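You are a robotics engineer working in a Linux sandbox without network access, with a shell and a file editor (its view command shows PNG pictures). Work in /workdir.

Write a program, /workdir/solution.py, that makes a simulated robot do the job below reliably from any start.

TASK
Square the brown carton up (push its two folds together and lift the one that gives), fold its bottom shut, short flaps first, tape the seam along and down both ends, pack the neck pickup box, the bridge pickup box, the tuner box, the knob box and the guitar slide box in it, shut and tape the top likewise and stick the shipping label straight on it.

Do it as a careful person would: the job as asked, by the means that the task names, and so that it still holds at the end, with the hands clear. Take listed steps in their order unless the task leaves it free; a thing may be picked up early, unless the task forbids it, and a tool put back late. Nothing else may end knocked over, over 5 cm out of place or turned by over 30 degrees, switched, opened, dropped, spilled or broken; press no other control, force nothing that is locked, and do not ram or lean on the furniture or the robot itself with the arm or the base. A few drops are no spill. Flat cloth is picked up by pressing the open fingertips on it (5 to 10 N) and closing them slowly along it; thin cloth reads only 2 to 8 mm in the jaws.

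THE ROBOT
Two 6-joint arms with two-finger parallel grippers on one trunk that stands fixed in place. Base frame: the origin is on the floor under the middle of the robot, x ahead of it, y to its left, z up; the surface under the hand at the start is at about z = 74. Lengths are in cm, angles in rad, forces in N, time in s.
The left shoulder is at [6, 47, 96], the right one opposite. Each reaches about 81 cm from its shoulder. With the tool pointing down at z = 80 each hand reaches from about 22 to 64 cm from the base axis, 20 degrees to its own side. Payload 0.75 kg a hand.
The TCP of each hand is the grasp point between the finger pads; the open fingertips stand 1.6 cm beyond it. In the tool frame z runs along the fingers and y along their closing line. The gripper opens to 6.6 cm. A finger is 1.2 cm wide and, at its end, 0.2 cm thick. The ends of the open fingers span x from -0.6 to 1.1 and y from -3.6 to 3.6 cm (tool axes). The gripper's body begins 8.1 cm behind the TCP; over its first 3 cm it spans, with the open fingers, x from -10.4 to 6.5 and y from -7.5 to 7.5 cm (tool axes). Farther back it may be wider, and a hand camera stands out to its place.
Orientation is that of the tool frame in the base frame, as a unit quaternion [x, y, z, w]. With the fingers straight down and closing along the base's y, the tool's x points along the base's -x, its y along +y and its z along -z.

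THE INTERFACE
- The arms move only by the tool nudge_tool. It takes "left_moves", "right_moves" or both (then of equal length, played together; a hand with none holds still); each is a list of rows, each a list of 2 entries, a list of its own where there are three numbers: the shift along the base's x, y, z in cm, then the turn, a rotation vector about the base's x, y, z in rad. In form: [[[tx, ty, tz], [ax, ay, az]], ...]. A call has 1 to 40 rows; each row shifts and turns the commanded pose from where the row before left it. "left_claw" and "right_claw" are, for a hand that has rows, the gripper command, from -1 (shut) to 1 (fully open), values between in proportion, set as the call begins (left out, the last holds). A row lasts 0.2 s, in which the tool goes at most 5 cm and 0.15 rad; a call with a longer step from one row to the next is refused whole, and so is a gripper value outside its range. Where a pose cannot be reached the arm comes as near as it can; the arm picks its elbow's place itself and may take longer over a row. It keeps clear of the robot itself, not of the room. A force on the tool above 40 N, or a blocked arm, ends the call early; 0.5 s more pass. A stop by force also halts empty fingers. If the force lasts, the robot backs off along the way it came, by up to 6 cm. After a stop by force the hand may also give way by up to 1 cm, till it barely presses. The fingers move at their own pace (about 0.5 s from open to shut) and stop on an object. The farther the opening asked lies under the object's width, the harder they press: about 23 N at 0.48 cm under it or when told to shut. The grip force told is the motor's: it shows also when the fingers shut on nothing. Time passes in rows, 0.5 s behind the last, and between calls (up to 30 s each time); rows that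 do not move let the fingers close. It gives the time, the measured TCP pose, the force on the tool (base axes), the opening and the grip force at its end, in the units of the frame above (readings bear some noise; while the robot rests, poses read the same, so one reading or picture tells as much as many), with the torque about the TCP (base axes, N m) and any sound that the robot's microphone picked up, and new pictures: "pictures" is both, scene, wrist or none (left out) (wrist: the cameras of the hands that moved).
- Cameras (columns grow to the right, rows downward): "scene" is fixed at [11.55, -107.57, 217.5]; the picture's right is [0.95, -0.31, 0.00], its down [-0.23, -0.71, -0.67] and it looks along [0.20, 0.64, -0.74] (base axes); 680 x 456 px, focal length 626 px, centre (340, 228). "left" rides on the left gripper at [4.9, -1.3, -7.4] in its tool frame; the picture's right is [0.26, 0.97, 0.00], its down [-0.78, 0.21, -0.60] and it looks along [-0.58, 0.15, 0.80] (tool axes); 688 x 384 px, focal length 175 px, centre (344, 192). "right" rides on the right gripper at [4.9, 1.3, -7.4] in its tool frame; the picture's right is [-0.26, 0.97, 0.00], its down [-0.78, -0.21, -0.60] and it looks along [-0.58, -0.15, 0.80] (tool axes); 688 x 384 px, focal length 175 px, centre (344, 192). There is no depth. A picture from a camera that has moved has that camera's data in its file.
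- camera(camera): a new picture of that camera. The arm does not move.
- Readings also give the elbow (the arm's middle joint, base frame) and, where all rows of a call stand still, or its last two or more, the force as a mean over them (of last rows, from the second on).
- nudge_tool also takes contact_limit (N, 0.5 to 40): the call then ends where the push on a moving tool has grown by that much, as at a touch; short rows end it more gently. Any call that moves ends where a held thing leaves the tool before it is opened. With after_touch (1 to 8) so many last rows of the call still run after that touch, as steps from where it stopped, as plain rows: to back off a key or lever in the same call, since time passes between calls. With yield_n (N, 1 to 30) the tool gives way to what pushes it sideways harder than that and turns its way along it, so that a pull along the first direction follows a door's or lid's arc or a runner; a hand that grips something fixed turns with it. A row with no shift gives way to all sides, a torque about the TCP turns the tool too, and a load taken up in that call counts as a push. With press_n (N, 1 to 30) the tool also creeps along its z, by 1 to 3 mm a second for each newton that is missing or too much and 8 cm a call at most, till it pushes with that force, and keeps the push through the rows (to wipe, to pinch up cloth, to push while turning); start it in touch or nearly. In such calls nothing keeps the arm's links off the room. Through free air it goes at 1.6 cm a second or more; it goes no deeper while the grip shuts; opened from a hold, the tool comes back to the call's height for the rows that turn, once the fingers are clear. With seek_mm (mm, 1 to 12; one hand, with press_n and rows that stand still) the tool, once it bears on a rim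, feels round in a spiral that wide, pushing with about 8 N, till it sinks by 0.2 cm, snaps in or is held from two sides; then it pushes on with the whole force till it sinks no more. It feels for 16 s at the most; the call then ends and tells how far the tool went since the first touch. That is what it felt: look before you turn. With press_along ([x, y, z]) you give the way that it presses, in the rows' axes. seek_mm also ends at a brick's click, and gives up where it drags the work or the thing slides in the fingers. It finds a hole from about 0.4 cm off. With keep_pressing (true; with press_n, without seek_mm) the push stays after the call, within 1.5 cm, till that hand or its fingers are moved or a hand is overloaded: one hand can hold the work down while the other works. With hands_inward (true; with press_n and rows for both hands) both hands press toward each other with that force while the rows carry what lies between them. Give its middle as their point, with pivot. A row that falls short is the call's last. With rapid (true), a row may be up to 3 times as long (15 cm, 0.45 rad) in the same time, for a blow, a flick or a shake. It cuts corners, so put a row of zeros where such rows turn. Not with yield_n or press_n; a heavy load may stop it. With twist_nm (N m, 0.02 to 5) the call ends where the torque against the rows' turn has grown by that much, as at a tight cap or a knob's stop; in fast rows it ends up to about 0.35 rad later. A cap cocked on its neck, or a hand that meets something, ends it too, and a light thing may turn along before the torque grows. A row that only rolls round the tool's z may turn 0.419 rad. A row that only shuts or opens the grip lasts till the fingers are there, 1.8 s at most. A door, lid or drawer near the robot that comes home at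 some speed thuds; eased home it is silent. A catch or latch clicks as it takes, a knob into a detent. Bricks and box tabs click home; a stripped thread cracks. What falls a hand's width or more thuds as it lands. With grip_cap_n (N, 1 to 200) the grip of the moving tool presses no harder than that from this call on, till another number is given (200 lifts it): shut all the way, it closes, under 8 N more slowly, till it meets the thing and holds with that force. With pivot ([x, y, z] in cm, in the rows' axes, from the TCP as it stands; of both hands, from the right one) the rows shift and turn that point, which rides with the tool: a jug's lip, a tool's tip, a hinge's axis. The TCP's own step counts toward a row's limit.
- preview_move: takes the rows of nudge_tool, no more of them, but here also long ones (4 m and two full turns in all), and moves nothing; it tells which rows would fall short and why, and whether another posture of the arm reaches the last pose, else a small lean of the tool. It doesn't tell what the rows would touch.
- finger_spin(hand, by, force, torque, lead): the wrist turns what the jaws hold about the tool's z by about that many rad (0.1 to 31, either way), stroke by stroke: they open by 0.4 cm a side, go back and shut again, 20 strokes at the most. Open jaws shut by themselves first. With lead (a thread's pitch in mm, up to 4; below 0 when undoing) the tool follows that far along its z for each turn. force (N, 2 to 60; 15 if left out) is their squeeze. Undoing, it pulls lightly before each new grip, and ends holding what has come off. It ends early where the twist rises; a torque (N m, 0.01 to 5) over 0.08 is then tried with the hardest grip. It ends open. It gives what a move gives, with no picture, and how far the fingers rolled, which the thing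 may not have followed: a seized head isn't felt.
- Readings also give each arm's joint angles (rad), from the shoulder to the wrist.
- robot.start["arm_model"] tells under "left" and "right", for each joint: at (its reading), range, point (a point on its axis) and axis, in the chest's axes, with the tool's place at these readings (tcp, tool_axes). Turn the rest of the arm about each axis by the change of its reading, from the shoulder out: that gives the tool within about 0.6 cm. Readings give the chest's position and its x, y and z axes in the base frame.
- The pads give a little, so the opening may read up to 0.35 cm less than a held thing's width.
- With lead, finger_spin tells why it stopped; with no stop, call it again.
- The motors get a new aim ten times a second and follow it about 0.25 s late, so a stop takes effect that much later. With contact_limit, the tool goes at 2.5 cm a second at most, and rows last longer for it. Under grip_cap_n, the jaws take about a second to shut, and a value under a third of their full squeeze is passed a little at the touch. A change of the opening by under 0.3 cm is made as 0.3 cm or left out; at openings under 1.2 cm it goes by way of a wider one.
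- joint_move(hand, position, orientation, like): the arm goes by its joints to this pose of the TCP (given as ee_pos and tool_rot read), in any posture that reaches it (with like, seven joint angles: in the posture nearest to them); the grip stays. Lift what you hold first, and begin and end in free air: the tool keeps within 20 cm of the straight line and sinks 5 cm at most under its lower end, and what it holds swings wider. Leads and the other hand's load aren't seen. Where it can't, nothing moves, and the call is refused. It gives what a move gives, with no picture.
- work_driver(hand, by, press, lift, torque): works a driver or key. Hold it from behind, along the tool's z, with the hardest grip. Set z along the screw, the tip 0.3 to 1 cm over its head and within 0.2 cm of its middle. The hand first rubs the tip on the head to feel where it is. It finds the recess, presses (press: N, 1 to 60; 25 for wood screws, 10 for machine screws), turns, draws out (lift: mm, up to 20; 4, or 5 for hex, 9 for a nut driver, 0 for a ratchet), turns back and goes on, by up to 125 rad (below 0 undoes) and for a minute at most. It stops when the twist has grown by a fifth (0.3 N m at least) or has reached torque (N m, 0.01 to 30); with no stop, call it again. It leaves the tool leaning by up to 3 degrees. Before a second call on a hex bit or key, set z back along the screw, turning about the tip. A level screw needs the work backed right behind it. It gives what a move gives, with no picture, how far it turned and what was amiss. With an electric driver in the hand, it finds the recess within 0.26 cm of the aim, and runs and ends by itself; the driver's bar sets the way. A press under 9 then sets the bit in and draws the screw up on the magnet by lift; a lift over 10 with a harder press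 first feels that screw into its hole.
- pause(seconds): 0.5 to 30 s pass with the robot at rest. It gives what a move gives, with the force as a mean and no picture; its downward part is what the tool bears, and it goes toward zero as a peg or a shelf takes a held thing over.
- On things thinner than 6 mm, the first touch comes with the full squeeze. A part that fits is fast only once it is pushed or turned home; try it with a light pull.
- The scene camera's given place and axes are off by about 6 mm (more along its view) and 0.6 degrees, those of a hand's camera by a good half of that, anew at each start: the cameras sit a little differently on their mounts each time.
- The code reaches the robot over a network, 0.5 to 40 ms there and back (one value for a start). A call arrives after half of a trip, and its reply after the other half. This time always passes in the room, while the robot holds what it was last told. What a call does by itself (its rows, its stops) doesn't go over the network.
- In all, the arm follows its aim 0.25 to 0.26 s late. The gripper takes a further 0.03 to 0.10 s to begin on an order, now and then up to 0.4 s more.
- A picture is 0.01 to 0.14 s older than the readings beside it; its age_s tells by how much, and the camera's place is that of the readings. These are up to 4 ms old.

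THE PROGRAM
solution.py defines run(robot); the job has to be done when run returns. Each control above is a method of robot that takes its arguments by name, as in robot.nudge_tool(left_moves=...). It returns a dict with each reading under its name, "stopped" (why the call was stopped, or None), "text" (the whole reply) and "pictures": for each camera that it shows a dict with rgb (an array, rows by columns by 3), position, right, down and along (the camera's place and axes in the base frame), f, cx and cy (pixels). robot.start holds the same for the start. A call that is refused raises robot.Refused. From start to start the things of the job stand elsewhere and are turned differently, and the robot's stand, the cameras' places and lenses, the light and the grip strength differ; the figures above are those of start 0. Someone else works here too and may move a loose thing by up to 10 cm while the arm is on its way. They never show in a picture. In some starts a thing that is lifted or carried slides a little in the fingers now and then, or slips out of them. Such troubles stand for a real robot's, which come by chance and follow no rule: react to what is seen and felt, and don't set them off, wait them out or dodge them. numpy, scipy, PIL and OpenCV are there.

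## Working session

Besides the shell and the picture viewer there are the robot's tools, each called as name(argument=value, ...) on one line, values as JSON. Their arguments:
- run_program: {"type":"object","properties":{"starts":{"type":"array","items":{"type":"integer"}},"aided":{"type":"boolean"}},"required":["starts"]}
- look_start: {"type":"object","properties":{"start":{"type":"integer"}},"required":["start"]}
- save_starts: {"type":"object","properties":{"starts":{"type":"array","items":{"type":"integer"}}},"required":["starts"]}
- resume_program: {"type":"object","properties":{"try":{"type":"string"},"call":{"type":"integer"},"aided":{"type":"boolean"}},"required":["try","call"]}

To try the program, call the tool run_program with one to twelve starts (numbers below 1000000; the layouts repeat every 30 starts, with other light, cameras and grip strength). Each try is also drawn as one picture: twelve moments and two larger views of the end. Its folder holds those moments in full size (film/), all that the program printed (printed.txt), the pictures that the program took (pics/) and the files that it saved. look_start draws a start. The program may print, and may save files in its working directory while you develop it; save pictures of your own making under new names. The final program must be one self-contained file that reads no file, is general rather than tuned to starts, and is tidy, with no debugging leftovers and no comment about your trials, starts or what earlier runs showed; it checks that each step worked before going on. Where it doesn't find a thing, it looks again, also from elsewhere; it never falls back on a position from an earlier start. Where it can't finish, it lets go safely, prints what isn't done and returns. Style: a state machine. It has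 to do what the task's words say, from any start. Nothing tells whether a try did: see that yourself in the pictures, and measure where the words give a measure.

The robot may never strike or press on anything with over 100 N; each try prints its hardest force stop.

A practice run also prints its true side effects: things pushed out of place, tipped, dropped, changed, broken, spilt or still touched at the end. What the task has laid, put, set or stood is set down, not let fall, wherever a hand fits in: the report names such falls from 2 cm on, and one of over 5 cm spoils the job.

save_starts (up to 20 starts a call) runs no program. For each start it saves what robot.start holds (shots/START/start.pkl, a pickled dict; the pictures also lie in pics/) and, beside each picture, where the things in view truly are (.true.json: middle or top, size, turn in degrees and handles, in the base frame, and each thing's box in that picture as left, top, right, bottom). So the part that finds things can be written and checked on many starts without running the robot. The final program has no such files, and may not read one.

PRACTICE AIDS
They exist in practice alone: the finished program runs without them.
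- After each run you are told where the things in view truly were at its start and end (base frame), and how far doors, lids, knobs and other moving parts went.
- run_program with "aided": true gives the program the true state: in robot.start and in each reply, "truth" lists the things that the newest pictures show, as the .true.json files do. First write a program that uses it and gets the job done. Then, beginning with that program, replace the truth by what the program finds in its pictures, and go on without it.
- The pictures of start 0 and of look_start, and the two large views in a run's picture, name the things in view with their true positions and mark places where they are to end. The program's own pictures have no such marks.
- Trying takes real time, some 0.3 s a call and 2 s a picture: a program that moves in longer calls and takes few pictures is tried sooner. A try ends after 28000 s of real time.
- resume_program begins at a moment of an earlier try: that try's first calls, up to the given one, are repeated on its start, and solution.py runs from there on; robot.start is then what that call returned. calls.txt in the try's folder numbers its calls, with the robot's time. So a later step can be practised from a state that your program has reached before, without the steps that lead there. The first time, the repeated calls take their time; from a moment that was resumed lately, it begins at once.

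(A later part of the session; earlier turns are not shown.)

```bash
    """The open hand with its outer fingertip `out` cm beside a fold of the flat carton, in the frame of its middle."""
    return place((-SIDE[hand] * (19 + out), v, w), tool(20, 24, -105) if hand == 'left' else tool(155, 20, 100), OUTER[hand])


def pinch(hand, bend=0., back=0.):
    """A hand on an upper short flap of the upright carton, bent inward by `bend` degrees."""
    s = SIDE[hand]
    return Pose((2.5, s * 11.15, 4.7), Rx(s * bend)) @ Pose((0, 0, 5.6 + back), tool(0, -14))


class Squaring(Handling):
    def fold_points(self, v):
        """What the hands sweep when they take the flat carton by its folds, `v` cm off their middles."""
        middle = self.flat.pose @ FLAT_MIDDLE
        return np.vstack([(middle @ on_fold(h, 1.8, v, w))(hand_points(6.6)) for h in HANDS for w in (0, 3)])

    def fold_place(self):
        """Where along the folds the hands have most room."""
        obstacles = self.obstacles(self.flat)
        return max((0, -1.5, 1.5, -3, 3, -4.5, -6), key=lambda v: min(1.5, clearance(self.fold_points(v), obstacles)) - abs(v) / 8)

    def carry_flat(self):
        """Pushes the two folds together and carries the flat carton between them to the bench."""
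        v = self.fold_place()
        at = lambda hand, frame, out, w: frame @ on_fold(hand, out, v, w)
        hover = lambda pose: self.travel(86, **{h: at(h, pose @ FLAT_MIDDLE, 1.8, 2) for h in HANDS}, left_claw=1, right_claw=1)
        now, want = self.close_on(self.flat, hover, *HANDS) @ FLAT_MIDDLE, BENCH @ FLAT_MIDDLE
        self.move(**{h: at(h, now, 1.5, 1.3) for h in HANDS})
        floor = {h: self.feel(h, OUTER[h]) for h in HANDS}
        if max(floor.values()) > 1.8:
            raise Failed('something lies beside the folds')
        both = lambda frames, out, w: {h: [at(h, f, out, floor[h] + w) for f in frames] for h in HANDS}
        self.rub('left', at('left', now, .2, floor['left']), 5, step=.4, keep=True)
        self.move(right=at('right', now, 1.5, floor['right'] + .35))
        self.move(right=at('right', now, -1, floor['right'] + .35), step=.5, free=False)
        self.move(left=at('left', now, -.5, floor['left'] + .2), step=.4, free=False)
        half = Pose((now.p[0], (now.p[1] + want.p[1]) / 2, TABLE), now.R)
        self.move(**both([now] + [half.toward(want, t) for t in np.linspace(0, 1, 5)], -.7, 1.75), step=.9, free=False)
        self.move(**both([want], -.35, .7), step=.5, free=False)
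        self.flat.pose = BENCH
        self.move(**{h: [at(h, want, 2, floor[h] + 1), at(h, want, 2, 4)] for h in HANDS}, step=1)
        self.spot(self.flat)

    def pin_flat(self, height):
        """Slips the left fingertips between the layers, `height` cm over the table, and pins the lower layer down."""
        pin = lambda pose, v, w: place(pose(2.5, v, w), tool(pose.yaw + 90, 48, 90))
        anchor = lambda pose: place(pose(6, 3, 2.8), tool(48, 32))
        hover = lambda pose: self.travel(84, left=pin(pose, -14.6, 2), right=anchor(pose), left_claw=-1, right_claw=-1)
        flat = self.close_on(self.flat, hover, *HANDS)
        self.press('right', 10, keep=True)
        self.move(left=pin(flat, -14.4, 1.2))
        floor = self.feel('left')
        self.reach(left=pin(flat, -14, floor + height), tolerance=.12)
        self.move(left=pin(flat, -11.8, floor + height), step=.3, free=False)
        self.press('left', 6, unit(flat.R[:, 1] - UP))
        self.press('left', 12, keep=True, rows=8)
        self.move(right=self.right.goal + UP * 4)

    def lift_fold(self):
        """Lifts the free fold and leads it over and back, until the walls stay square; gives whether it gave."""
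        flat = self.flat.pose
        along, fingers = flat.R[:, 0], lambda tilt: tool(flat.yaw + 160, tilt, 105)
        beside = lambda w: place(flat(28.8, -3, w), fingers(20), OUTER['right'])
        self.travel(80, right=beside(1.5), right_claw=1)
        floor = self.feel('right', OUTER['right'])

        def arc(angle):
            t = min(1, angle / 45)
            return place(flat(vec(11, -3, floor) + Ry(-angle) @ vec(15.5 - 2 * t, 0, -.15 * t)),
                         fingers(np.interp(angle, (0, 30, 90, 150), (20, 50, 50, 32))), OUTER['right'])
        self.move(right=beside(floor + .3))
        self.move(right=arc(0) + UP * .2 - along * .3, step=.5, free=False)
        self.move(right=[arc(a) for a in (5, 10, 15, 20, 30)], step=.7, free=False)
        try:
            gave = self.see_tube(28, 15, 3, loaded=HANDS) > 18
        except Failed:
            gave = False
        if not gave:
            self.move(right=[arc(a) for a in (20, 10, 3)] + [beside(floor + 1)], step=.7)
        angle, far = 30, 135
        for _ in range(5 * gave):
            self.move(right=[arc(a) for a in np.linspace(angle, far, 9)], step=1.3, free=False, wait=15)
            self.move(right=[arc(a) for a in np.linspace(far, 68, 8)], step=.9, free=False)
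            angle, rest = 68, self.see_tube(88, 78, loaded=['left'])
            if rest > 88:
                break
        back = flat.R[:, 1] * -4
        self.move(left=[self.left.goal + UP * .4, self.left.goal + UP * .6 + back], step=.6)
        self.move(right=self.right.goal + along * 4, left=self.left.goal + UP * 5)
        return gave

    def stand_up(self):
        """Takes the lying carton by two short flaps and stands it on the other end's flaps."""
        def lying():
            angle = np.radians(self.see_tube(90))
            return Pose(self.flat.pose(8.15 * np.cos(angle), 0, 8.3), Rz(self.flat.pose.yaw + 90) @ Ry(-90))
        both = lambda *frames, **how: {h: [f @ pinch(h, **how) for f in frames] for h in HANDS}
        self.travel(92, **{h: p[0] for h, p in both(lying(), back=6).items()}, left_claw=claw(5), right_claw=claw(5))
        start, end = lying(), MIDDLE + UP * ON_SKIRT
        self.reach(**both(start, back=5), step=1.2)
        self.reach(**both(start), step=1.2)
        self.grip(left=0, right=0, wait=6)
        a, b = (frame + UP * (TABLE + 17 - frame.p[2]) for frame in (start, end))
        self.move(**both(a), step=1.2)
        self.move(**{h: [(a.toward(b, t) - UP * 2 * t ** 3) @ pinch(h, -25 * t ** 3) for t in np.linspace(0, 1, 10)[1:]] for h in HANDS},
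                  step=1.5, turn=.08)
        self.move(**both(end, bend=-25), step=.6, free=False)
        self.flat.pose, self.carton = None, Carton(end, (-6, -6, 0, 0), (0, 0, 0, 0))
        loose = {h: end @ Pose(pinch(h, -3).p, pinch(h, -25).R) for h in HANDS}
        self.move(**loose, step=.8, left_claw=1, right_claw=1)
        self.move(**{h: p + UP * 5.5 for h, p in loose.items()}, step=1.2)
        self.see_carton()
EOF
cat > new/shut.py <<'EOF'


# ---------------------------------------------------------------- folding the flaps

def on_short(hand, angle, r=6., off=.5):
    """A point just outside the short flap on a hand's side when it is folded by `angle`."""
    s = SIDE[hand]
    return vec(0, s * 11.15, 4.7) + Rx(s * angle) @ vec(0, s * off, r)


def on_long(side, angle, y, r=6., off=.5):
    """A point just outside the near (-1) or far (1) long flap when it is folded by `angle`."""
    return vec(side * 8.15, y, 5.05) + Ry(-side * angle) @ vec(side * off, 0, r)


def from_end(hand, y, z, tilt=42):
    """A hand that points in from its end of the carton, with its fingertips over the seam."""
    return place((0, SIDE[hand] * y, z), tool(-90 * SIDE[hand], tilt))


def prod(hand, angle):
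    """A hand on its short flap, which it follows without sliding."""
    point = on_short(hand, angle, np.interp(angle, (60, 110), (5.6, 4.7)), .2)
    return place(point, tool(-90 * SIDE[hand], np.interp(angle, (0, 70), (60, 42))))


def fork(y, z, lean=0., gap=4., x=-6.1):
    """The left hand astride the near long flap, its inner fingertip at (x, y, z) over the short flap."""
    return place((x, y, z), Ry(lean) @ tool(-90, 42), (.25, gap / 2, 1.6))


class Folding(Squaring):
    def fold_shorts(self, deepest):
        """Folds both short flaps in, and leaves the right hand holding its flap down."""
        box = self.see_carton()
        first = min(self.carton.upper[:2]) - 22
        self.travel(92, **{h: box @ (prod(h, first) + (0, SIDE[h] * 2.5, 4)) for h in HANDS}, left_claw=claw(4), right_claw=claw(4))
        self.move(**{h: box @ prod(h, first) for h in HANDS})
        box = self.see_carton()
        self.move(**{h: [box @ prod(h, a) for a in np.linspace(first, deepest, 10)] for h in HANDS}, step=.8, free=False)
        self.move(left=[box @ from_end('left', 7.5, 9), box @ from_end('left', 14, 9.5)], step=1.5)
        self.move(left=box @ fork(14, 9, 0, 6.6), right=box @ from_end('right', 7.4, 4.1, 46), left_claw=1, right_claw=-1, free=False)

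    def fold_longs(self, low):
        """Folds the left short flap down again and both long flaps over the short ones."""
        longs = self.carton.upper[2:]
        box = self.see_carton(flaps=(56, 95, *longs), loaded=['right'])
        forks = lambda *steps: [box @ fork(*step) for step in steps]
        self.reach(left=forks((14, 9, 0, 6.6)))
        self.move(left=forks((7.3, 8.5, 0, 6.6), (7.3, low, 0, 6.6)), step=.9, free=False)
        self.move(left=forks((7.3, low)), step=.7, free=False, left_claw=claw(4))
        self.move(left=forks((7.3, low, 15, 3), (7.3, low, 28, 3)), turn=.06, free=False, left_claw=claw(3))
        self.move(left=forks((7.6, 4.2, 38, 1.4, -6.3), (8.2, 4.9, 50, 1.4, -6.3)), turn=.05, step=.6, free=False, left_claw=claw(1.4))
        self.grip(left=0)
        self.press('left', 12, keep=True, rows=5)
        self.move(right=[box @ from_end('right', 7, 8), box @ from_end('right', 12, 16)], step=1.5)
        box = self.see_carton('scene', 'right', flaps=(90, 86, 50, longs[1]))

        def far(angle, off=.5, r=7., out=0):
            return box @ place(on_long(1, angle, -min(1.5, angle / 20) - 5.8 * out, r, off), tool(75 + 15 * out, 46 + 3 * out))
        self.move(right=[far(0, 4.5) + shift for shift in ((-3, -9, 5), (0, -5, 3), (0, -2, -1))])
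        self.move(right=[far(a) for a in (0, 15, 30, 45, 57)], step=.6, free=False)
        leaning = self.left.pose
        self.move(left=place(leaning(TIP) + UP * .5, rot(box.R[:, 1] * np.radians(-30)) @ leaning.R), turn=.06, free=False)
        box = self.see_carton(flaps=(88, 87, 20, 52), loaded=HANDS)
        self.move(right=[far(a, r=5.5, out=1) for a in (58, 76, 92)], step=.7, free=False)
        self.press('right', 11, keep=True, rows=6)
        out = back_off(self.left.goal, 3)
        self.move(left=[out, out + box.R[:, 1] * 5], step=.8, left_claw=claw(3))
        box = self.see_carton(flaps=(90, 90, 18, 90), loaded=['right'])
        near = lambda angle, off=.5, r=6.8: box @ place(on_long(-1, angle, 3, r, off), tool(-90, 44))
        self.move(left=[near(0, 2.5) + box.R[:, 1] * 12, near(0, 2.5)], left_claw=-1)
        self.move(left=[near(a) for a in (10, 25, 45)] + [near(a, r=6.5) for a in (60, 78, 96)], step=.6, free=False)
        self.press('left', 6, rows=5)
        self.move(left=[near(70), near(40), near(40) + vec(0, 12, 3)], right=[far(70, out=1), far(40, out=1), far(40, out=1) + vec(0, -7, 3)])
        self.see_carton(flaps=(88, 88, 49, 49), survey=True)

    def splay(self):
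        """Bends all four upper flaps outward, so that they stay out of the way."""
        box = self.carton.frame
        short = lambda h, a, up=0: box @ place(on_short(h, a, 6, -.6) + (-1.5, 0, up), tool(0, 5))
        for h in HANDS:
            self.swing(h, short(h, 0, 6) + box.R[:, 1] * SIDE[h] * 3, 1, **{h + '_claw': -1})
        box = self.see_carton()
        self.reach(**{h: [short(h, 14, 5), short(h, 14)] for h in HANDS})
        self.move(**{h: [short(h, a) for a in (0, -20, -40, -60, -85)] for h in HANDS}, step=.8, free=False)
        self.move(**{h: [short(h, -50, 1), short(h, -20, 5)] for h in HANDS}, step=1.5)
        box = self.see_carton(flaps=(-35, -35, 0, 0))
        ways = {'left': (-1, tool(-90, 42)), 'right': (1, tool(75, 46))}
        long = lambda h, a, up=0: box @ place(on_long(ways[h][0], a, -.8 * (h == 'right') * (a < -10), 6.3, -.6) + UP * up, ways[h][1])
        self.reach(**{h: [long(h, 12, 6), long(h, 12)] for h in HANDS})
        self.move(**{h: [long(h, a) for a in (0, -20, -40, -60, -80, -100 - 8 * (h == 'right'))] for h in HANDS}, step=.8, free=False)
        self.move(**{h: [long(h, -60, 1), long(h, -40, 7)] for h in HANDS}, step=1.5)
        self.see_carton(flaps=(-35, -35, -45, -45), survey=True)
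        self.rest()

    def gather(self):
        """Brings the splayed long flaps back nearly upright."""
        box = self.see_carton()

        def under(x, y, z):
            far = place((x + np.interp(x, (9, 15), (.8, 0)), y, z), tool(np.interp(x, (9, 15), (78, 66)), 44))
            return {'left': box @ place((-x, max(y, -7), z), tool(-90, 30)), 'right': box @ far}
        both = lambda *steps: {h: [under(*step)[h] for step in steps] for h in HANDS}
        self.travel(92, **under(17, -12, 12.5), left_claw=-1, right_claw=-1)
        self.move(**both((17, -12, 8.3)))
        self.move(**both((15, -8.5, 8.3), (11.5, -7, 10), (8.2, -6, 11)), step=.8, free=False)
        self.move(**both((13, -6.5, 11), (13, -6.5, 15)), step=1.5)
        self.travel(95, **{h: box @ from_end(h, 19, 16) for h in HANDS})
        self.carton.upper[2:] = -15


# ---------------------------------------------------------------- carrying the carton

def clasp(hand, out=0., z=3.3, lean=16):
    """A hand whose pads' ends bear on an end wall, in the carton's frame."""
    return place((0, SIDE[hand] * (LONG / 2 + out), z), tool(-90 * SIDE[hand], 90 - lean))


class Carrying(Folding):
    SQUEEZE = 1.8

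    def close_in(self, pair, left_width):
        """Clasps the carton; `pair(frame, out)` gives the poses of the hands that far off its end walls."""
        for h, pose in pair(self.carton.frame, 2.5).items():
            self.swing(h, pose + UP * 7, -SIDE[h], **{h + '_claw': claw(left_width if h == 'left' else 6.6)})
        self.move(**pair(self.carton.frame, 2.5))
        box = self.see_carton()
        self.reach(**pair(box, 1.5))
        self.move(**pair(box, -self.SQUEEZE), step=.6, free=False)
        return box

    def open_out(self):
        box = self.carton.frame
        self.move(**{h: self.arm[h].goal + box.R[:, 1] * SIDE[h] * 3.8 + UP * .5 for h in HANDS}, step=.6)
        box = self.see_carton()
        self.move(**{h: box @ clasp(h, 4, 15) for h in HANDS})

    def shift(self, to):
        """Carries the carton to another place."""
        lift, rest = (2.5, 0) if self.carton.on_skirt else (1.2, .8)
        both = lambda *frames: {h: [f @ clasp(h, -self.SQUEEZE) for f in frames] for h in HANDS}
        start = self.close_in(lambda frame, out: {h: frame @ clasp(h, out) for h in HANDS}, 6.6)
        end = to + UP * (start.p[2] - TABLE)
        self.move(**both(start + UP * lift), step=.6, free=False)
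        self.move(**both(*[start.toward(end, t) + UP * lift for t in np.linspace(0, 1, 6)]), step=1, turn=.06, free=False)
        self.move(**both(end + UP * rest), step=.5, free=False)
        self.carton.frame = end
        self.open_out()

    def flip(self, to):
        """Turns the carton over about its length and sets it down on its taped bottom."""
        def pair(frame, out=-self.SQUEEZE, angle=0):
            turn = Ry(180 - angle)
            left = clasp('left', out, 0, np.interp(angle, (0, 180), (9, 14))) + turn @ vec(0, 0, 3)
            right = Pose(R=turn) @ clasp('right', out, 1.3, np.interp(angle, (0, 90, 180), (-16, -6, 16)))
            return {'left': frame @ left, 'right': frame @ right}
        both = lambda *steps: {h: [pair(frame, angle=angle)[h] for frame, angle in steps] for h in HANDS}
        start, end = self.close_in(lambda frame, out: pair(frame + UP * .4, out), 0), to + UP * (ON_BOTTOM - .6)
        a, b = (frame + UP * (TABLE + 18 - frame.p[2]) for frame in (start, end))
        self.move(**both((a, 0)), step=.8, free=False)
        self.move(**both(*[(a.toward(b, t), 0) for t in np.linspace(0, 1, 6)]), step=1.2, turn=.06, free=False)
        self.move(**both(*[(b, angle) for angle in np.linspace(0, 180, 13)]), turn=.07, free=False)
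        self.move(**both((end + UP * 2.5, 180)), step=1, free=False)
        self.move(**both((end, 180)), step=.4, free=False)
        self.carton = Carton(to + UP * ON_BOTTOM, (0, 0, 0, 0), (90, 90, 90, 90))
        self.open_out()
EOF
cat > new/tape.py <<'EOF'


# ---------------------------------------------------------------- taping

STATION = level_pose(42, -15.5, 36)
ROLLER = vec(14, -5, 0)


def upright_gun(y, z, lean):
    """The gun with its roller over the seam, its handle leaning `lean` degrees towards +y."""
    return place((0, y, z), Rx(-lean) @ np.array([[0, 0, -1], [0, -1, 0], [-1, 0, 0.]]), ROLLER)


class Taping(Carrying):
    def hold_shut(self):
        """Holds both long flaps down with the open left hand."""
        span = lambda z: self.carton.frame @ place((0, 5, z), tool(-90, 38))
        self.swing('left', span(14) + self.carton.frame.R[:, 1] * 10, 1, left_claw=1)
        self.move(left=span(12))
        self.see_carton('scene', 'left')
        self.reach(left=span(11))
        self.move(left=span(5.3), step=.7, free=False)
        self.press('left', 14, keep=True, rows=6)
        self.see_carton('scene', 'left', flaps=(90, 90, 90, 90), loaded=['left'])

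    def sight_roller(self):
        """Finds how the gun lies in the hand and the carton under it."""
        carton, held, pivot = self.carton, self.right.pose @ self.grasp.inv(), self.grasp.p
        gun = lambda f: held @ amended(Pose(), f[:6], pivot)
        shape = lambda f: np.vstack([posed(self.gun.faces, gun(f)), carton.shape(f[6:])])
        spread = np.r_[.5, .3, .4, 2, 4, 2, carton.spread(.6, (0, 0, 2, 2))]
        fit = self.best_fit(shape, [np.r_[np.zeros(6), carton.figures()]], spread, self.look(loaded=HANDS))
        if not fit:
            raise Failed('the tape gun is not to be seen in the hand')
        self.learn(fit)
        carton.adopt(fit.figures[6:])
        self.grasp = gun(fit.figures).inv() @ self.right.pose

    def run_tape(self):
        """Rolls the tape up one end, along the seam and down the other end."""
        at = lambda *where: self.carton.frame @ upright_gun(*where) @ self.grasp
        height = lambda: self.carton.frame.local((self.right.pose @ self.grasp.inv())(ROLLER))[2]
        go = lambda *steps, **how: self.move(right=[at(*step) for step in steps], holding=True, **how)
        roll = lambda step, along=-UP, **how: self.rub('right', at(*step), 5, along, holding=True, **{'step': .3, **how})
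        ahead = self.carton.frame.R[:, 1]
        self.move(right=self.right.goal + UP * 15, holding=True)
        self.swing('right', at(-18, 9, -45), 1, holding=True)
        self.sight_roller()
        self.reach(right=at(-15.5, .3, -52), holding=True)
        self.sight_roller()
        self.reach(right=at(-13.6, .3, -52), holding=True)
        self.press('right', 6, ahead)
        roll((-12.6, 4, -52), ahead)
        go((-13, 6.8, -48), (-11.8, 7.6, -35), (-9.5, 7.4, -15), step=.5, turn=.05)
        self.sight_roller()
        go((-9.3, 7, -15), step=.5)
        self.press('right', 5, rows=8)
        roll((-2.5, 6.4, -15))
        self.make_way()
        roll((3, 6.4, -12))
        roll((8.5, 6.4, 8))
        top = height()
        for y in np.arange(10, 14.1, .6):
            roll((y, height(), 10), step=.2, wait=2)
            if height() < top - .4:
                break
        go((13.2, 6.6, 20), (13.9, 6, 40), (14, 4.8, 58), step=.5, turn=.05)
        go((13.4, 4.3, 58), step=.4)
        self.press('right', 5, -ahead)
        roll((12.6, -1, 58), -ahead)
        go((15.5, -.5, 54), (16, 11, 35), step=1)
        go((5, 11, 0), (-18, 10, -45))

    def make_way(self):
        """Moves the left hand off the seam, to hold the carton by the far flap."""
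        box, span = self.carton.frame, self.left.goal
        hold = lambda: self.carton.frame @ place((4.9, 7.5, 5.3), tool(-140, 54))
        self.move(left=[span + UP * 2, span + box.R @ vec(3, 4, 3), hold() + box.R @ vec(1, 1, 2.5)], left_claw=-1)
        self.sight_roller()
        self.reach(left=hold() + UP * 1.2)
        self.press('left', 14, keep=True)

    def tape_seam(self):
        self.hold_shut()
        self.rest('right')
        self.take_gun((38,), 180, PARK)
        self.run_tape()
        self.move(left=[self.left.goal + UP * 4, self.left.goal + vec(-4, 14, 6)])
        self.swing('right', PARK @ self.grasp + UP * 22, 1, holding=True)
        self.lay_gun(PARK)
        self.see_carton('scene', 'left', flaps=(90, 90, 90, 90), survey=True)
EOF
cat > new/pack.py <<'EOF'


# ---------------------------------------------------------------- packing and labelling

FLOOR = -4.5
FINAL = level_pose(42, 10, 20)
LABEL_X = -3.6


def nip(y, z, lean):
    """The left hand with its fingers closing upright, pointing along +y and `lean` degrees down."""
    return place((0, y, z), tool(90, 90 - lean, 90))


class Packing(Taping):
    def pack(self, item):
        hand, (under, down, end), (_, width, height) = item.hand, item.berth, item.size
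        self.pick(item)
        if self.grasp.R[2, 2] > -np.cos(np.radians(28)):
            self.set_down(item, self.free_spot(item, 20))
            self.pick(item)

        def at(y, lean, up):
            return self.carton.frame @ Pose((1, y, FLOOR + under + height - .1 + up), Rx(-SIDE[hand] * lean) @ tool(0, PITCH))
        above = at(SIDE[hand] * 3.5, 4, 15.5 - under)
        self.travel(93.5, **{hand: above}, holding=True)
        self.see_carton('scene', hand)
        self.reach(**{hand: [at(*down, 8 - under), at(*down, 4.5 - under / 2)]}, holding=True)
        self.move(**{hand: [at(*down, 1), at(*end, 1)]}, step=.6, free=False, holding=True)
        self.press(hand, 5, rows=6)
        self.grip(**{hand: width + .8})
        self.load = item.pose = None
        self.move(**{hand: [at(*end, 2.5), at(end[0] * .6, end[1], 8 - under), above]}, step=1.5)

    def peel_label(self):
        hover = lambda pose: (self.swing('left', pose @ nip(-9, 6, 25), -1, left_claw=claw(3)), self.reach(left=pose @ nip(-8, .5, 12)))
        self.find(self.label, 'right')
        label = self.close_on(self.label, hover, 'left')
        self.reach(left=[label @ nip(-7, 0, 12), label @ nip(-4.1, 0, 12)], step=.8)
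        self.grip(left=0, wait=6)
        self.move(left=label @ nip(-5.5, .5, 12), step=.4, free=False)
        self.move(left=label @ nip(-9, 2, 12), step=.6, free=False)
        self.move(left=label @ nip(-13, 7, 12), step=1, free=False)

    def stick_label(self):
        box = self.see_carton('scene', 'right')

        def arc(angle):
            a = np.radians(angle)
            return box @ Pose((LABEL_X, 0, 5.2), Rz(180)) @ nip(5.7 - 9.85 * np.cos(a), 9.85 * np.sin(a), 22)
        dab = lambda x, y, z=5.4: box @ place((LABEL_X + x, y, z), tool(75, 40))
        self.move(left=self.left.goal + UP * 4)
        self.sweep('left', self.left.aim, self.left.joints(arc(38) + UP * 3, vec(0, 0, 0, 1, -1, 1)))
        self.reach(left=arc(38) + UP)
        box = self.see_carton('scene', 'left')
        self.reach(left=arc(38) + UP)
        self.move(left=[arc(a) for a in (30, 18, 10, 4)], step=.6)
        self.travel(92, right=dab(0, -3, 7), right_claw=-1)
        self.press('right', 8, keep=True)
        self.move(left=arc(4) + UP * .5, left_claw=claw(1.2), wait=3)
        self.move(left=arc(4) + UP * .6 + box.R[:, 1] * 4, step=.6)
        self.move(left=self.left.goal + box.R @ vec(0, 8, 6))
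        self.rub('right', dab(0, 5), 6, step=.5)
        for x in (-2.4, 2.4):
            self.move(right=[self.right.goal + UP * 1.2, dab(x, -4.8, 6.4)])
            self.press('right', 6, rows=6)
            self.rub('right', dab(x, 5), 6, step=.7)
        self.move(right=[dab(0, 4, 8), dab(0, -10, 14)])
EOF
cat > new/job.py <<'EOF'


# ---------------------------------------------------------------- the state machine

class Job(Packing):
    """Each state does one step, checks it and gives the next state; a step that fails is let go of and tried again."""
    STATES = ('survey', 'park_gun', 'clear_bench', 'bring_to_bench', 'square_up', 'stand_carton', 'fold_bottom', 'tape_bottom',
              'turn_over', 'open_top', 'pack_boxes', 'fold_top', 'tape_top', 'put_label', 'return_gun', 'done')
    TRIES = 4

    def __init__(self, robot):
        super().__init__(robot)
        self.state, self.failures, self.gun_home = self.STATES[0], Counter(), None

    def work(self):
        while self.state != 'done':
            try:
                self.state = getattr(self, self.state)() or self.STATES[self.STATES.index(self.state) + 1]
            except (Failed, self.robot.Refused) as why:
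                print('%s: %s' % (self.state, why))
                self.failures[self.state] += 1
                self.let_go(why)
                if self.failures[self.state] == self.TRIES:
                    print('Not done:', ', '.join(self.STATES[self.STATES.index(self.state):-1]))
                    return

    def let_go(self, why):
        """Sets down what is held, and takes the hands up and away."""
        load, self.load = self.load, None
        for arm in self.arm.values():
            arm.reset()
        steps = [load] if load and not isinstance(why, Slipped) else []
        steps.append(lambda: self.grip(**{h: min(6.6, arm.width + 1.5) for h, arm in self.arm.items()}))
        steps += [lambda h=h: self.move(**{h: back_off(self.arm[h].goal, 5)}, step=1) for h in HANDS]
        for step in steps + [lambda h=h: self.rest(h) for h in HANDS]:
            with suppress(Failed, self.robot.Refused):
                step()

    def survey(self):
        self.travel(95, **VANTAGES[0], left_claw=1, right_claw=1)
        views = self.look('right')
        self.rest('right')
        views += self.look('scene', 'left')
        for thing in [self.flat, self.gun, self.label] + self.items:
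            if not self.pick_out(thing, views):
                self.find(thing, *HANDS)
        self.gun_home = self.gun.pose

    def park_gun(self):
        self.move_gun(PARK)

    def clear_bench(self):
        for item in self.items:
            inner = {'left': 19, 'right': 30.5}[item.hand]
            if (item.corners(item.pose)[:, 1] * SIDE[item.hand]).min() < inner:
                self.move_aside(item, inner + 5)
            elif clearance(self.fold_points(self.fold_place()), item.boxes()) < .6:
                self.move_aside(item, max(inner + 5, abs(item.pose.p[1]) + 3))

    def bring_to_bench(self):
        shift, turn = self.find(self.flat, *HANDS).gap(BENCH)
        if shift > 2 or turn > .09:
            self.carry_flat()
        shift, turn = self.flat.pose.gap(BENCH)
        if shift > 2.5 or turn > .11:
            raise Failed('the flat carton did not come to the bench')

    def square_up(self):
        if self.failures['square_up'] and self.see_tube(3, 45, 75, 90) > 80:
            return
        self.pin_flat((.52, .4, .65)[self.failures['square_up'] % 3])
        if not self.lift_fold():
            raise Failed('the fold did not give')

    def stand_carton(self):
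        self.stand_up()

    def fold_bottom(self):
        self.fold_shorts(107)
        self.fold_longs(3.6)
        self.check_folded()

    def check_folded(self):
        if self.carton.upper[:2].min() < 72 or self.carton.upper[2:].min() < 30:
            raise Failed('the flaps are not folded in')

    def tape_bottom(self):
        if self.see_carton().gap(STATION + UP * (self.carton.frame.p[2] - TABLE))[0] > 3.5:
            self.shift(STATION)
        self.tape_seam()
        if self.carton.upper[2:].min() < 80:
            raise Failed('the tape does not hold the flaps')

    def turn_over(self):
        self.flip(MIDDLE + (-1, 0, 0))

    def open_top(self):
        self.splay()

    def pack_boxes(self):
        for item in self.items:
            if item.pose:
                other = HANDS[item.hand == 'left']
                if self.arm[other].goal.gap(REST[other])[0] > 5:
                    self.rest(other)
                self.pack(item)
        self.rest('right')

    def fold_top(self):
        self.gather()
        self.fold_shorts(103)
        self.fold_longs(3.9)
        self.check_folded()

    def tape_top(self):
        self.tape_bottom()

    def put_label(self):
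        if self.see_carton().gap(FINAL + UP * ON_BOTTOM)[0] > 3.5:
            self.shift(FINAL)
            self.rest('right')
        self.peel_label()
        self.stick_label()
        self.rest()

    def return_gun(self):
        self.move_gun(self.gun_home)


def run(robot):
    Job(robot).work()
EOF
sed -i '1s/.*/import re\nfrom collections import Counter\nfrom contextlib import suppress\nfrom itertools import product/' new/core.py
cat > new/dev.py <<'EOF'

# ======== dev harness: logs only
import builtins,pickle,traceback,time,base64,zlib,sys
MOCK=globals().get('MOCK',False); STOP=globals().get('STOP','done'); RESUME=globals().get('RESUME')
np.set_printoptions(precision=1,suppress=True,linewidth=200,legacy='1.25')
_LOG=open('log.txt','w'); _TR=open('trace.txt','w'); REC=[]; LESSONS=[]; STATES={}; TRUTH={}; FRESH={}
def log(*a): builtins.print(*a,file=_LOG); _LOG.flush(); trace(*a)
def trace(*a): builtins.print(*a,file=_TR); _TR.flush()
def print(*a): builtins.print(*a); log('!!!',*a)
def caller(n=2):
    fs=[f for f in traceback.extract_stack() if 'solution' in f.filename and f.lineno<DEVLINE and f.name not in SKIP]
    return '>'.join(f'{f.name}:{f.lineno}' for f in fs[-n:])
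SKIP={'work','run','nudge','move','reach','travel','swing','sweep','grip','press','rub','feel','clamp','look','<lambda>','best_fit','learn','pick_out','spot','see_carton','see_tube','<listcomp>'}
DEVLINE=sys._getframe().f_lineno
PARTS={'front bottom flap':((0,-5.05,-8.15),(-1,0,0)),'front top flap':((0,5.05,-8.15),(1,0,0)),'back bottom flap':((0,-5.05,8.15),(1,0,0)),'back top flap':((0,5.05,8.15),(-1,0,0)),
 'right bottom flap':((11.15,-4.7,0),(0,0,-1)),'right top flap':((11.15,4.7,0),(0,0,1)),'left bottom flap':((-11.15,-4.7,0),(0,0,1)),'left top flap':((-11.15,4.7,0),(0,0,-1)),
 'right wall':((11.15,0,0),(0,-1,0)),'left wall':((-11.15,0,0),(0,-1,0)),'back wall':((0,0,8.15),(0,-1,0))}
def true_box(T):
    wl=[T['brown carton '+n]['now'] if n!='back wall' else 180-T['brown carton '+n]['now'] for n in ('right wall','left wall','back wall') if 'brown carton '+n in T]
    if not wl: return None
    th=wl[0]; s,c=np.sin(np.radians(th)),np.cos(np.radians(th)); M=np.array([[1,0,c],[0,1,0],[0,0,s]]); A=[];B=[];a=[];bb=[]
    for n,(p,ax) in PARTS.items():
        t=T.get('brown carton '+n)
        if t: A.append(M@p+(0,0,.15*c*(1 if n.split()[0] in('left','back') else -1)));B.append(t['centre' if 'wall' in n else 'pivot']);a.append(M@ax);bb.append(t['axis'])
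    if len(A)<3: return None
    A,B,a,bb=(np.array(x,float) for x in (A,B,a,bb))
    R=Rotation.align_vectors(np.vstack([B-B.mean(0),bb*8]),np.vstack([A-A.mean(0),a*8]))[0].as_matrix(); K=Pose(B.mean(0)-R@A.mean(0),R)
    v=R[:,1]; end='top' if v[2]>0 else 'bottom'; names=('left','right','back','front') if end=='top' else ('left','right','front','back')
    fl=' '.join('%.0f'%T[k]['now'] if (k:='brown carton %s %s flap'%(n,end)) in T else '?' for n in names)
    tilt=np.degrees(np.arccos(min(1,np.abs(R[2]).max())))
    return K,th,'%s y%.1f t%.0f w%.0f [%s]'%(K.p,wrap(heading(R[:,0])+90,180),tilt,th,fl)
class Spy:
    def __init__(s,robot): s.r=robot; s.start=robot.start; s.Refused=robot.Refused; s.n=0; s.pic=2; s.job=None; s.note(robot.start)
    def note(s,o):
        for t in o.get('truth') or []: TRUTH[t['name']]=FRESH[t['name']]=t
    def __getattr__(s,name):
        def call(**k):
            s.n+=1
            if name!='camera': FRESH.clear()
            o=getattr(s.r,name)(**k); s.note(o)
            if not MOCK: REC.append((name,{a:b for a,b in o.items() if a not in('pictures','arm_model')},{c:{a:b for a,b in p.items() if a!='rgb'} for c,p in (o.get('pictures') or {}).items()} if name=='camera' else None,caller()))
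            if name=='camera': s.pic+=1; return o
            extra=[l for l in o.get('text','').split('\n') if l and not l.startswith(('left_','right_','time_s','chest','left joints','right joints','truth','stopped','picture','stops so'))]
            if o.get('stopped'): log('STOP',s.n,caller(),o['stopped'][:110])
            if extra: log('  TXT',s.n,caller(1),str(extra)[:200])
            b=s.job
            if b:
                b.take(o); F=b.carton.frame if b.carton else Pose(); hs=[h for h in HANDS if h+'_moves' in k or k.get('hand')==h]; tb=true_box(FRESH)
                trace(s.n,'%.0f'%o['time_s'],caller(),'P%d'%k['press_n'] if 'press_n' in k else '',*['%s%s>%s F%s w%.1f'%(h[0],F.local(b.arm[h].pose(TIP)),b.arm[h].goal(TIP)-b.arm[h].pose(TIP),b.arm[h].force.round().astype(int),b.arm[h].width) for h in hs],tb[2] if tb else '')
            return o
        return call
_bf=Eyes.best_fit
def best_fit(b,shape,guesses,spread,views):
    t0=time.process_time(); fits=[Fit(shape,g,spread,views,b.errors) for g in guesses]; own=getattr(shape,'__self__',None)
    _F=globals()['Fit']; it=iter(fits); globals()['Fit']=lambda *a,**k:next(it)
    try: fit=_bf(b,shape,guesses,spread,views)
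    finally: globals()['Fit']=_F
    f=fit or max(fits,key=lambda f:f.merit,default=None); head='%s #%d p%d %s'%(caller(1),b.robot.n,b.robot.pic,''.join(v.camera[0] for v in views))
    if not f: log('see',head,'no guess'); return fit
    x=f.figures; tb=true_box(FRESH); head+=' %sq%.2f/%d m%.0f z%.0f'%('' if fit else 'REJECT ',f.quality,f.count,f.merit,f.z@f.z)
    if isinstance(own,Thing) and own is not b.flat:
        t=FRESH.get('red tape gun' if own is b.gun else own.name)
        log('see',head,own.name[:6],x,'d%s %.0f t%.0f z%.1f'%(x[:2]-t['centre'][:2],wrap(x[2]-t['yaw'],180),t['tilt'],t['centre'][2]-TABLE-own.height) if t else '')
    elif len(x)<5:
        P=tb and tb[0](-8.15*np.cos(np.radians(tb[1])),0,-8.15*np.sin(np.radians(tb[1])))
        log('see',head,'tube',x,'d%s %.1f true w%.0f z%.1f'%(x[:2]-P[:2],wrap(x[2]-heading(tb[0].R[:,0])),tb[1],P[2]-TABLE) if tb else '')
    else:
        c=x[-13:]; log('see',head,*(['gun',x[:6]] if len(x)>13 else []),'box',c[:3],'w%.0f'%c[4],c[5:9].round().astype(int),*(['d%s %.1f'%(c[:2]-tb[0].p[:2],wrap(c[2]-heading(tb[0].R[:,0])-90,180)),'| true',tb[2][tb[2].index(' t')+1:],'z%.1f'%(tb[0].p[2]-c[3])] if tb else []))
    if globals().get('ONFIT'): ONFIT(b,f,head)
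    return fit
Eyes.best_fit=best_fit
_learn=Errors.learn
class Site:
    def __init__(s,site,unrest): s.site,s.unrest=site,unrest
def learn(e,views,H,g): LESSONS.append(([(v.site,v.unrest) for v in views],H,g)); _learn(e,views,H,g)
Errors.learn=learn
def plain(x): return {k:((v.p,v.R) if isinstance(v,Pose) else v) for k,v in x.items()}
def snapshot(b):
    P=lambda p:p and (p.p,p.R)
    return dict(state=b.state,lessons=len(LESSONS),tints=dict(b.tints),poses=[P(t.pose) for t in [b.flat,b.gun,b.label]+b.items],home=P(b.gun_home),
      carton=b.carton and (P(b.carton.frame),b.carton.upper.copy(),b.carton.lower.copy()),arms={h:(a.aim,a.sent,a.side) for h,a in b.arm.items()},call=b.robot.n)
def restore(b,S,L):
    P=lambda p:p and Pose(*p)
    for sites,H,g in L: b.errors.learn([Site(*x) for x in sites],H,g)
    b.state,b.tints,b.gun_home=S['state'],S['tints'],P(S['home']); b.robot.n=S['call']
    for t,p in zip([b.flat,b.gun,b.label]+b.items,S['poses']): t.pose=P(p)
    if S['carton']: b.carton=Carton(P(S['carton'][0]),*S['carton'][1:])
    for h,x in S['arms'].items(): b.arm[h].aim,b.arm[h].sent,b.arm[h].side=x
class Halt(BaseException): pass
def staged(name):
    inner=getattr(Job,name)
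    def state(b):
        if b.state!=name: return inner(b)
        STATES[b.robot.n]=snapshot(b); log('=====',name,'call',b.robot.n,'t',b.reply['time_s'],'cpu %.0f'%time.process_time())
        if name==STOP: raise Halt
        try: return inner(b)
        except Failed as e:
            if not MOCK and not globals().get('REPLAY'):
                for c in CAMERAS: b.robot.camera(camera=c)
                tb=true_box(FRESH); log('   at failure p%d'%b.robot.pic,tb and tb[2],[f'{f.name}:{f.lineno}' for f in traceback.extract_tb(e.__traceback__)][1:])
            elif globals().get('REPLAY'):
                for c in CAMERAS: b.robot.camera(camera=c)
            if sum(b.failures.values())>=globals().get('GIVEUP',4): log('!!! giving up:',e); raise Halt
            raise
    setattr(Job,name,state)
for _n in Job.STATES[:-1]: staged(_n)
def run(robot):
    spy=Spy(robot); b=Job(spy); spy.job=b
    if RESUME: restore(b,*pickle.loads(zlib.decompress(base64.b64decode(RESUME))))
    if globals().get('SETUP'): SETUP(b)
    try: b.work()
    except Halt: pass
    except Exception: log('CRASH',traceback.format_exc()); builtins.print('CRASH',traceback.format_exc()[-400:])
    finally:
        log('END',b.state,b.reply['time_s'],'cpu %.0f'%time.process_time(),dict(b.failures)); builtins.print('END',b.state,dict(b.failures))
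        if not MOCK and not globals().get('REPLAY'): pickle.dump(dict(rec=REC,lessons=LESSONS,states=STATES,start={k:v for k,v in robot.start.items()},resume=RESUME),open('data.pkl','wb'))
EOF
cat > b.sh <<'EOF'
#!/bin/bash
# b.sh final | b.sh [STOP_STATE [GIVEUP [RUN START CALL]]]
cd /workdir; cat new/{core,see,things,eyes,handle,square,shut,tape,pack,job}.py > solution.py
if [ "$1" != final ]; then
echo "STOP='${1:-done}'; GIVEUP=${2:-4}" >> solution.py
if [ -n "$3" ]; then python3 - >> solution.py <<E
import pickle,zlib,base64
D=pickle.load(open('runs/$3_start$4/data.pkl','rb')); S=D['states'][$5]
print('RESUME=%r'%base64.b64encode(zlib.compress(pickle.dumps((S,D['lessons'][:S['lessons']])))))
E
fi
cat new/dev.py >> solution.py; [ -n "$X" ] && cat $X >> solution.py
fi
python3 -m py_compile solution.py
EOF
python3 - <<'EOF'
s=open('/workdir/old/mock.py').read()
s=s.replace("class R:\n","""N=G['run'].__globals__
class FakeFit:
    def __init__(s,shape,guess,spread,views,errors): s.figures=np.array(guess,float); s.quality=.45; s.merit=9; s.count=99; s.z=np.zeros(1); s.views=[]; shape(s.figures)
    def apply(s): pass
def guesses(t,views):
    if t.pose: return [N['figures_of'](t.pose)]
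    if t.name=='flat carton': K=N['true_box']({x['name']:x for x in TR})[0]; p=K(-8.15,0,0); return [(p[0],p[1],N['heading'](K.R[:,0]))]
    x=[x for x in TR if x['name'].endswith(t.name)][0]; return [(*x['centre'][:2],x['yaw'])]
N['Fit']=FakeFit; N['Thing'].guesses=N['Item'].guesses=guesses; N['likely_places']=lambda *a,**k:[]; N['Eyes'].scan_flaps=lambda b,f:f.figures
_sc=N['Eyes'].see_carton
def see_carton(b,*c,flaps=None,**k):
    if flaps is not None: b.carton.upper=np.array(flaps,float)
    if flaps==(88,88,49,49) and 'OFF' in os.environ: b.carton.frame=b.carton.frame@N['Pose'](eval(os.environ['OFF'])[:2]+(0,),N['Rz'](eval(os.environ['OFF'])[2]))
    return b.carton.frame
N['Eyes'].see_carton=see_carton; N['Eyes'].see_tube=lambda b,*a,**k:max(a)+1
N['Body'].clamp=lambda b,h,lo,hi,w:b.grip(**{h:(lo+hi)/2})
if 'HOOK' in os.environ: exec(open(os.environ['HOOK']).read())
class R:
""")
s=s.replace("for f in traceback.extract_stack() if 'solution' in f.filename][1:3],*a)","for f in traceback.extract_stack() if 'solution' in f.filename and f.lineno<N['DEVLINE'] and f.name not in N['SKIP']][-2:],*a)")
s=s.replace("os.system('grep FAILED log.txt')","os.system('grep -A12 CRASH log.txt; grep giving log.txt')")
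open('/workdir/mock.py','w').write(s)
EOF
./b.sh && time python3 mock.py 0
```

```text
CRASH Traceback (most recent call last):
  File "/workdir/solution.py", line 1855, in run
    try: b.work()
         ~~~~~~^^
  File "/workdir/solution.py", line 1630, in work
    self.state = getattr(self, self.state)() or self.STATES[self.STATES.index(self.state) + 1]
                 ~~~~~~~~~~~~~~~~~~~~~~~~~^^
  File "/workdir/solution.py", line 1840, in state
    try: return inner(b)
                ~~~~~^^^
  File "/workdir/solution.py", line 1702, in tape_bottom
    self.tape_seam()
    ~~~~~~~~~~~~~~^^
mock: arms both ['square_up:1684', 'lift_fold:1256'] 2.6
mock: arms both ['square_up:1684', 'lift_fold:1257'] 2.6
CRASH .py", line 1702, in tape_bottom
    self.tape_seam()
    ~~~~~~~~~~~~~~^^
  File "/workdir/solution.py", line 1540, in tape_seam
    self.run_tape()
    ~~~~~~~~~~~~~^^
  File "/workdir/solution.py", line 1517, in run_tape
    roll((y, height(), 10), step=.2, wait=2)
    ~~~~^^^^^^^^^^^^^^^^^^^^^^^^^^^^^^^^^^^^
TypeError: Taping.run_tape.<locals>.<lambda>() got multiple values for argument 'step'

END tape_bottom {}
mock ok 154 calls 329 s
real	0m5.624s
user	0m5.630s
sys	0m0.108s
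```

```bash
cd /workdir; ls; wc -l new/*.py; cat b.sh
```

```text
__pycache__
b.sh
c.py
cat2.py
geo.py
idx.py
kin.py
l.sh
last.sh
log.txt
mk.sh
mock.py
mont.py
new
old
pics
pk.py
q.py
runs
shots
solution.py
src
st1.py
start0
t_a.py
t_b.py
t_c.py
t_d.py
t_e.py
t_f.py
t_g.py
t_h.py
tab.py
top.py
util.py
v.sh
vt.py
  422 new/core.py
  116 new/dev.py
  128 new/eyes.py
  125 new/handle.py
  131 new/job.py
   68 new/pack.py
  368 new/see.py
  167 new/shut.py
  122 new/square.py
   91 new/tape.py
  121 new/things.py
 1859 total
#!/bin/bash
# b.sh final | b.sh [STOP_STATE [GIVEUP [RUN START CALL]]]
cd /workdir; cat new/{core,see,things,eyes,handle,square,shut,tape,pack,job}.py > solution.py
if [ "$1" != final ]; then
echo "STOP='${1:-done}'; GIVEUP=${2:-4}" >> solution.py
if [ -n "$3" ]; then python3 - >> solution.py <<E
import pickle,zlib,base64
D=pickle.load(open('runs/$3_start$4/data.pkl','rb')); S=D['states'][$5]
print('RESUME=%r'%base64.b64encode(zlib.compress(pickle.dumps((S,D['lessons'][:S['lessons']])))))
E
fi
cat new/dev.py >> solution.py; [ -n "$X" ] && cat $X >> solution.py
fi
python3 -m py_compile solution.py
```

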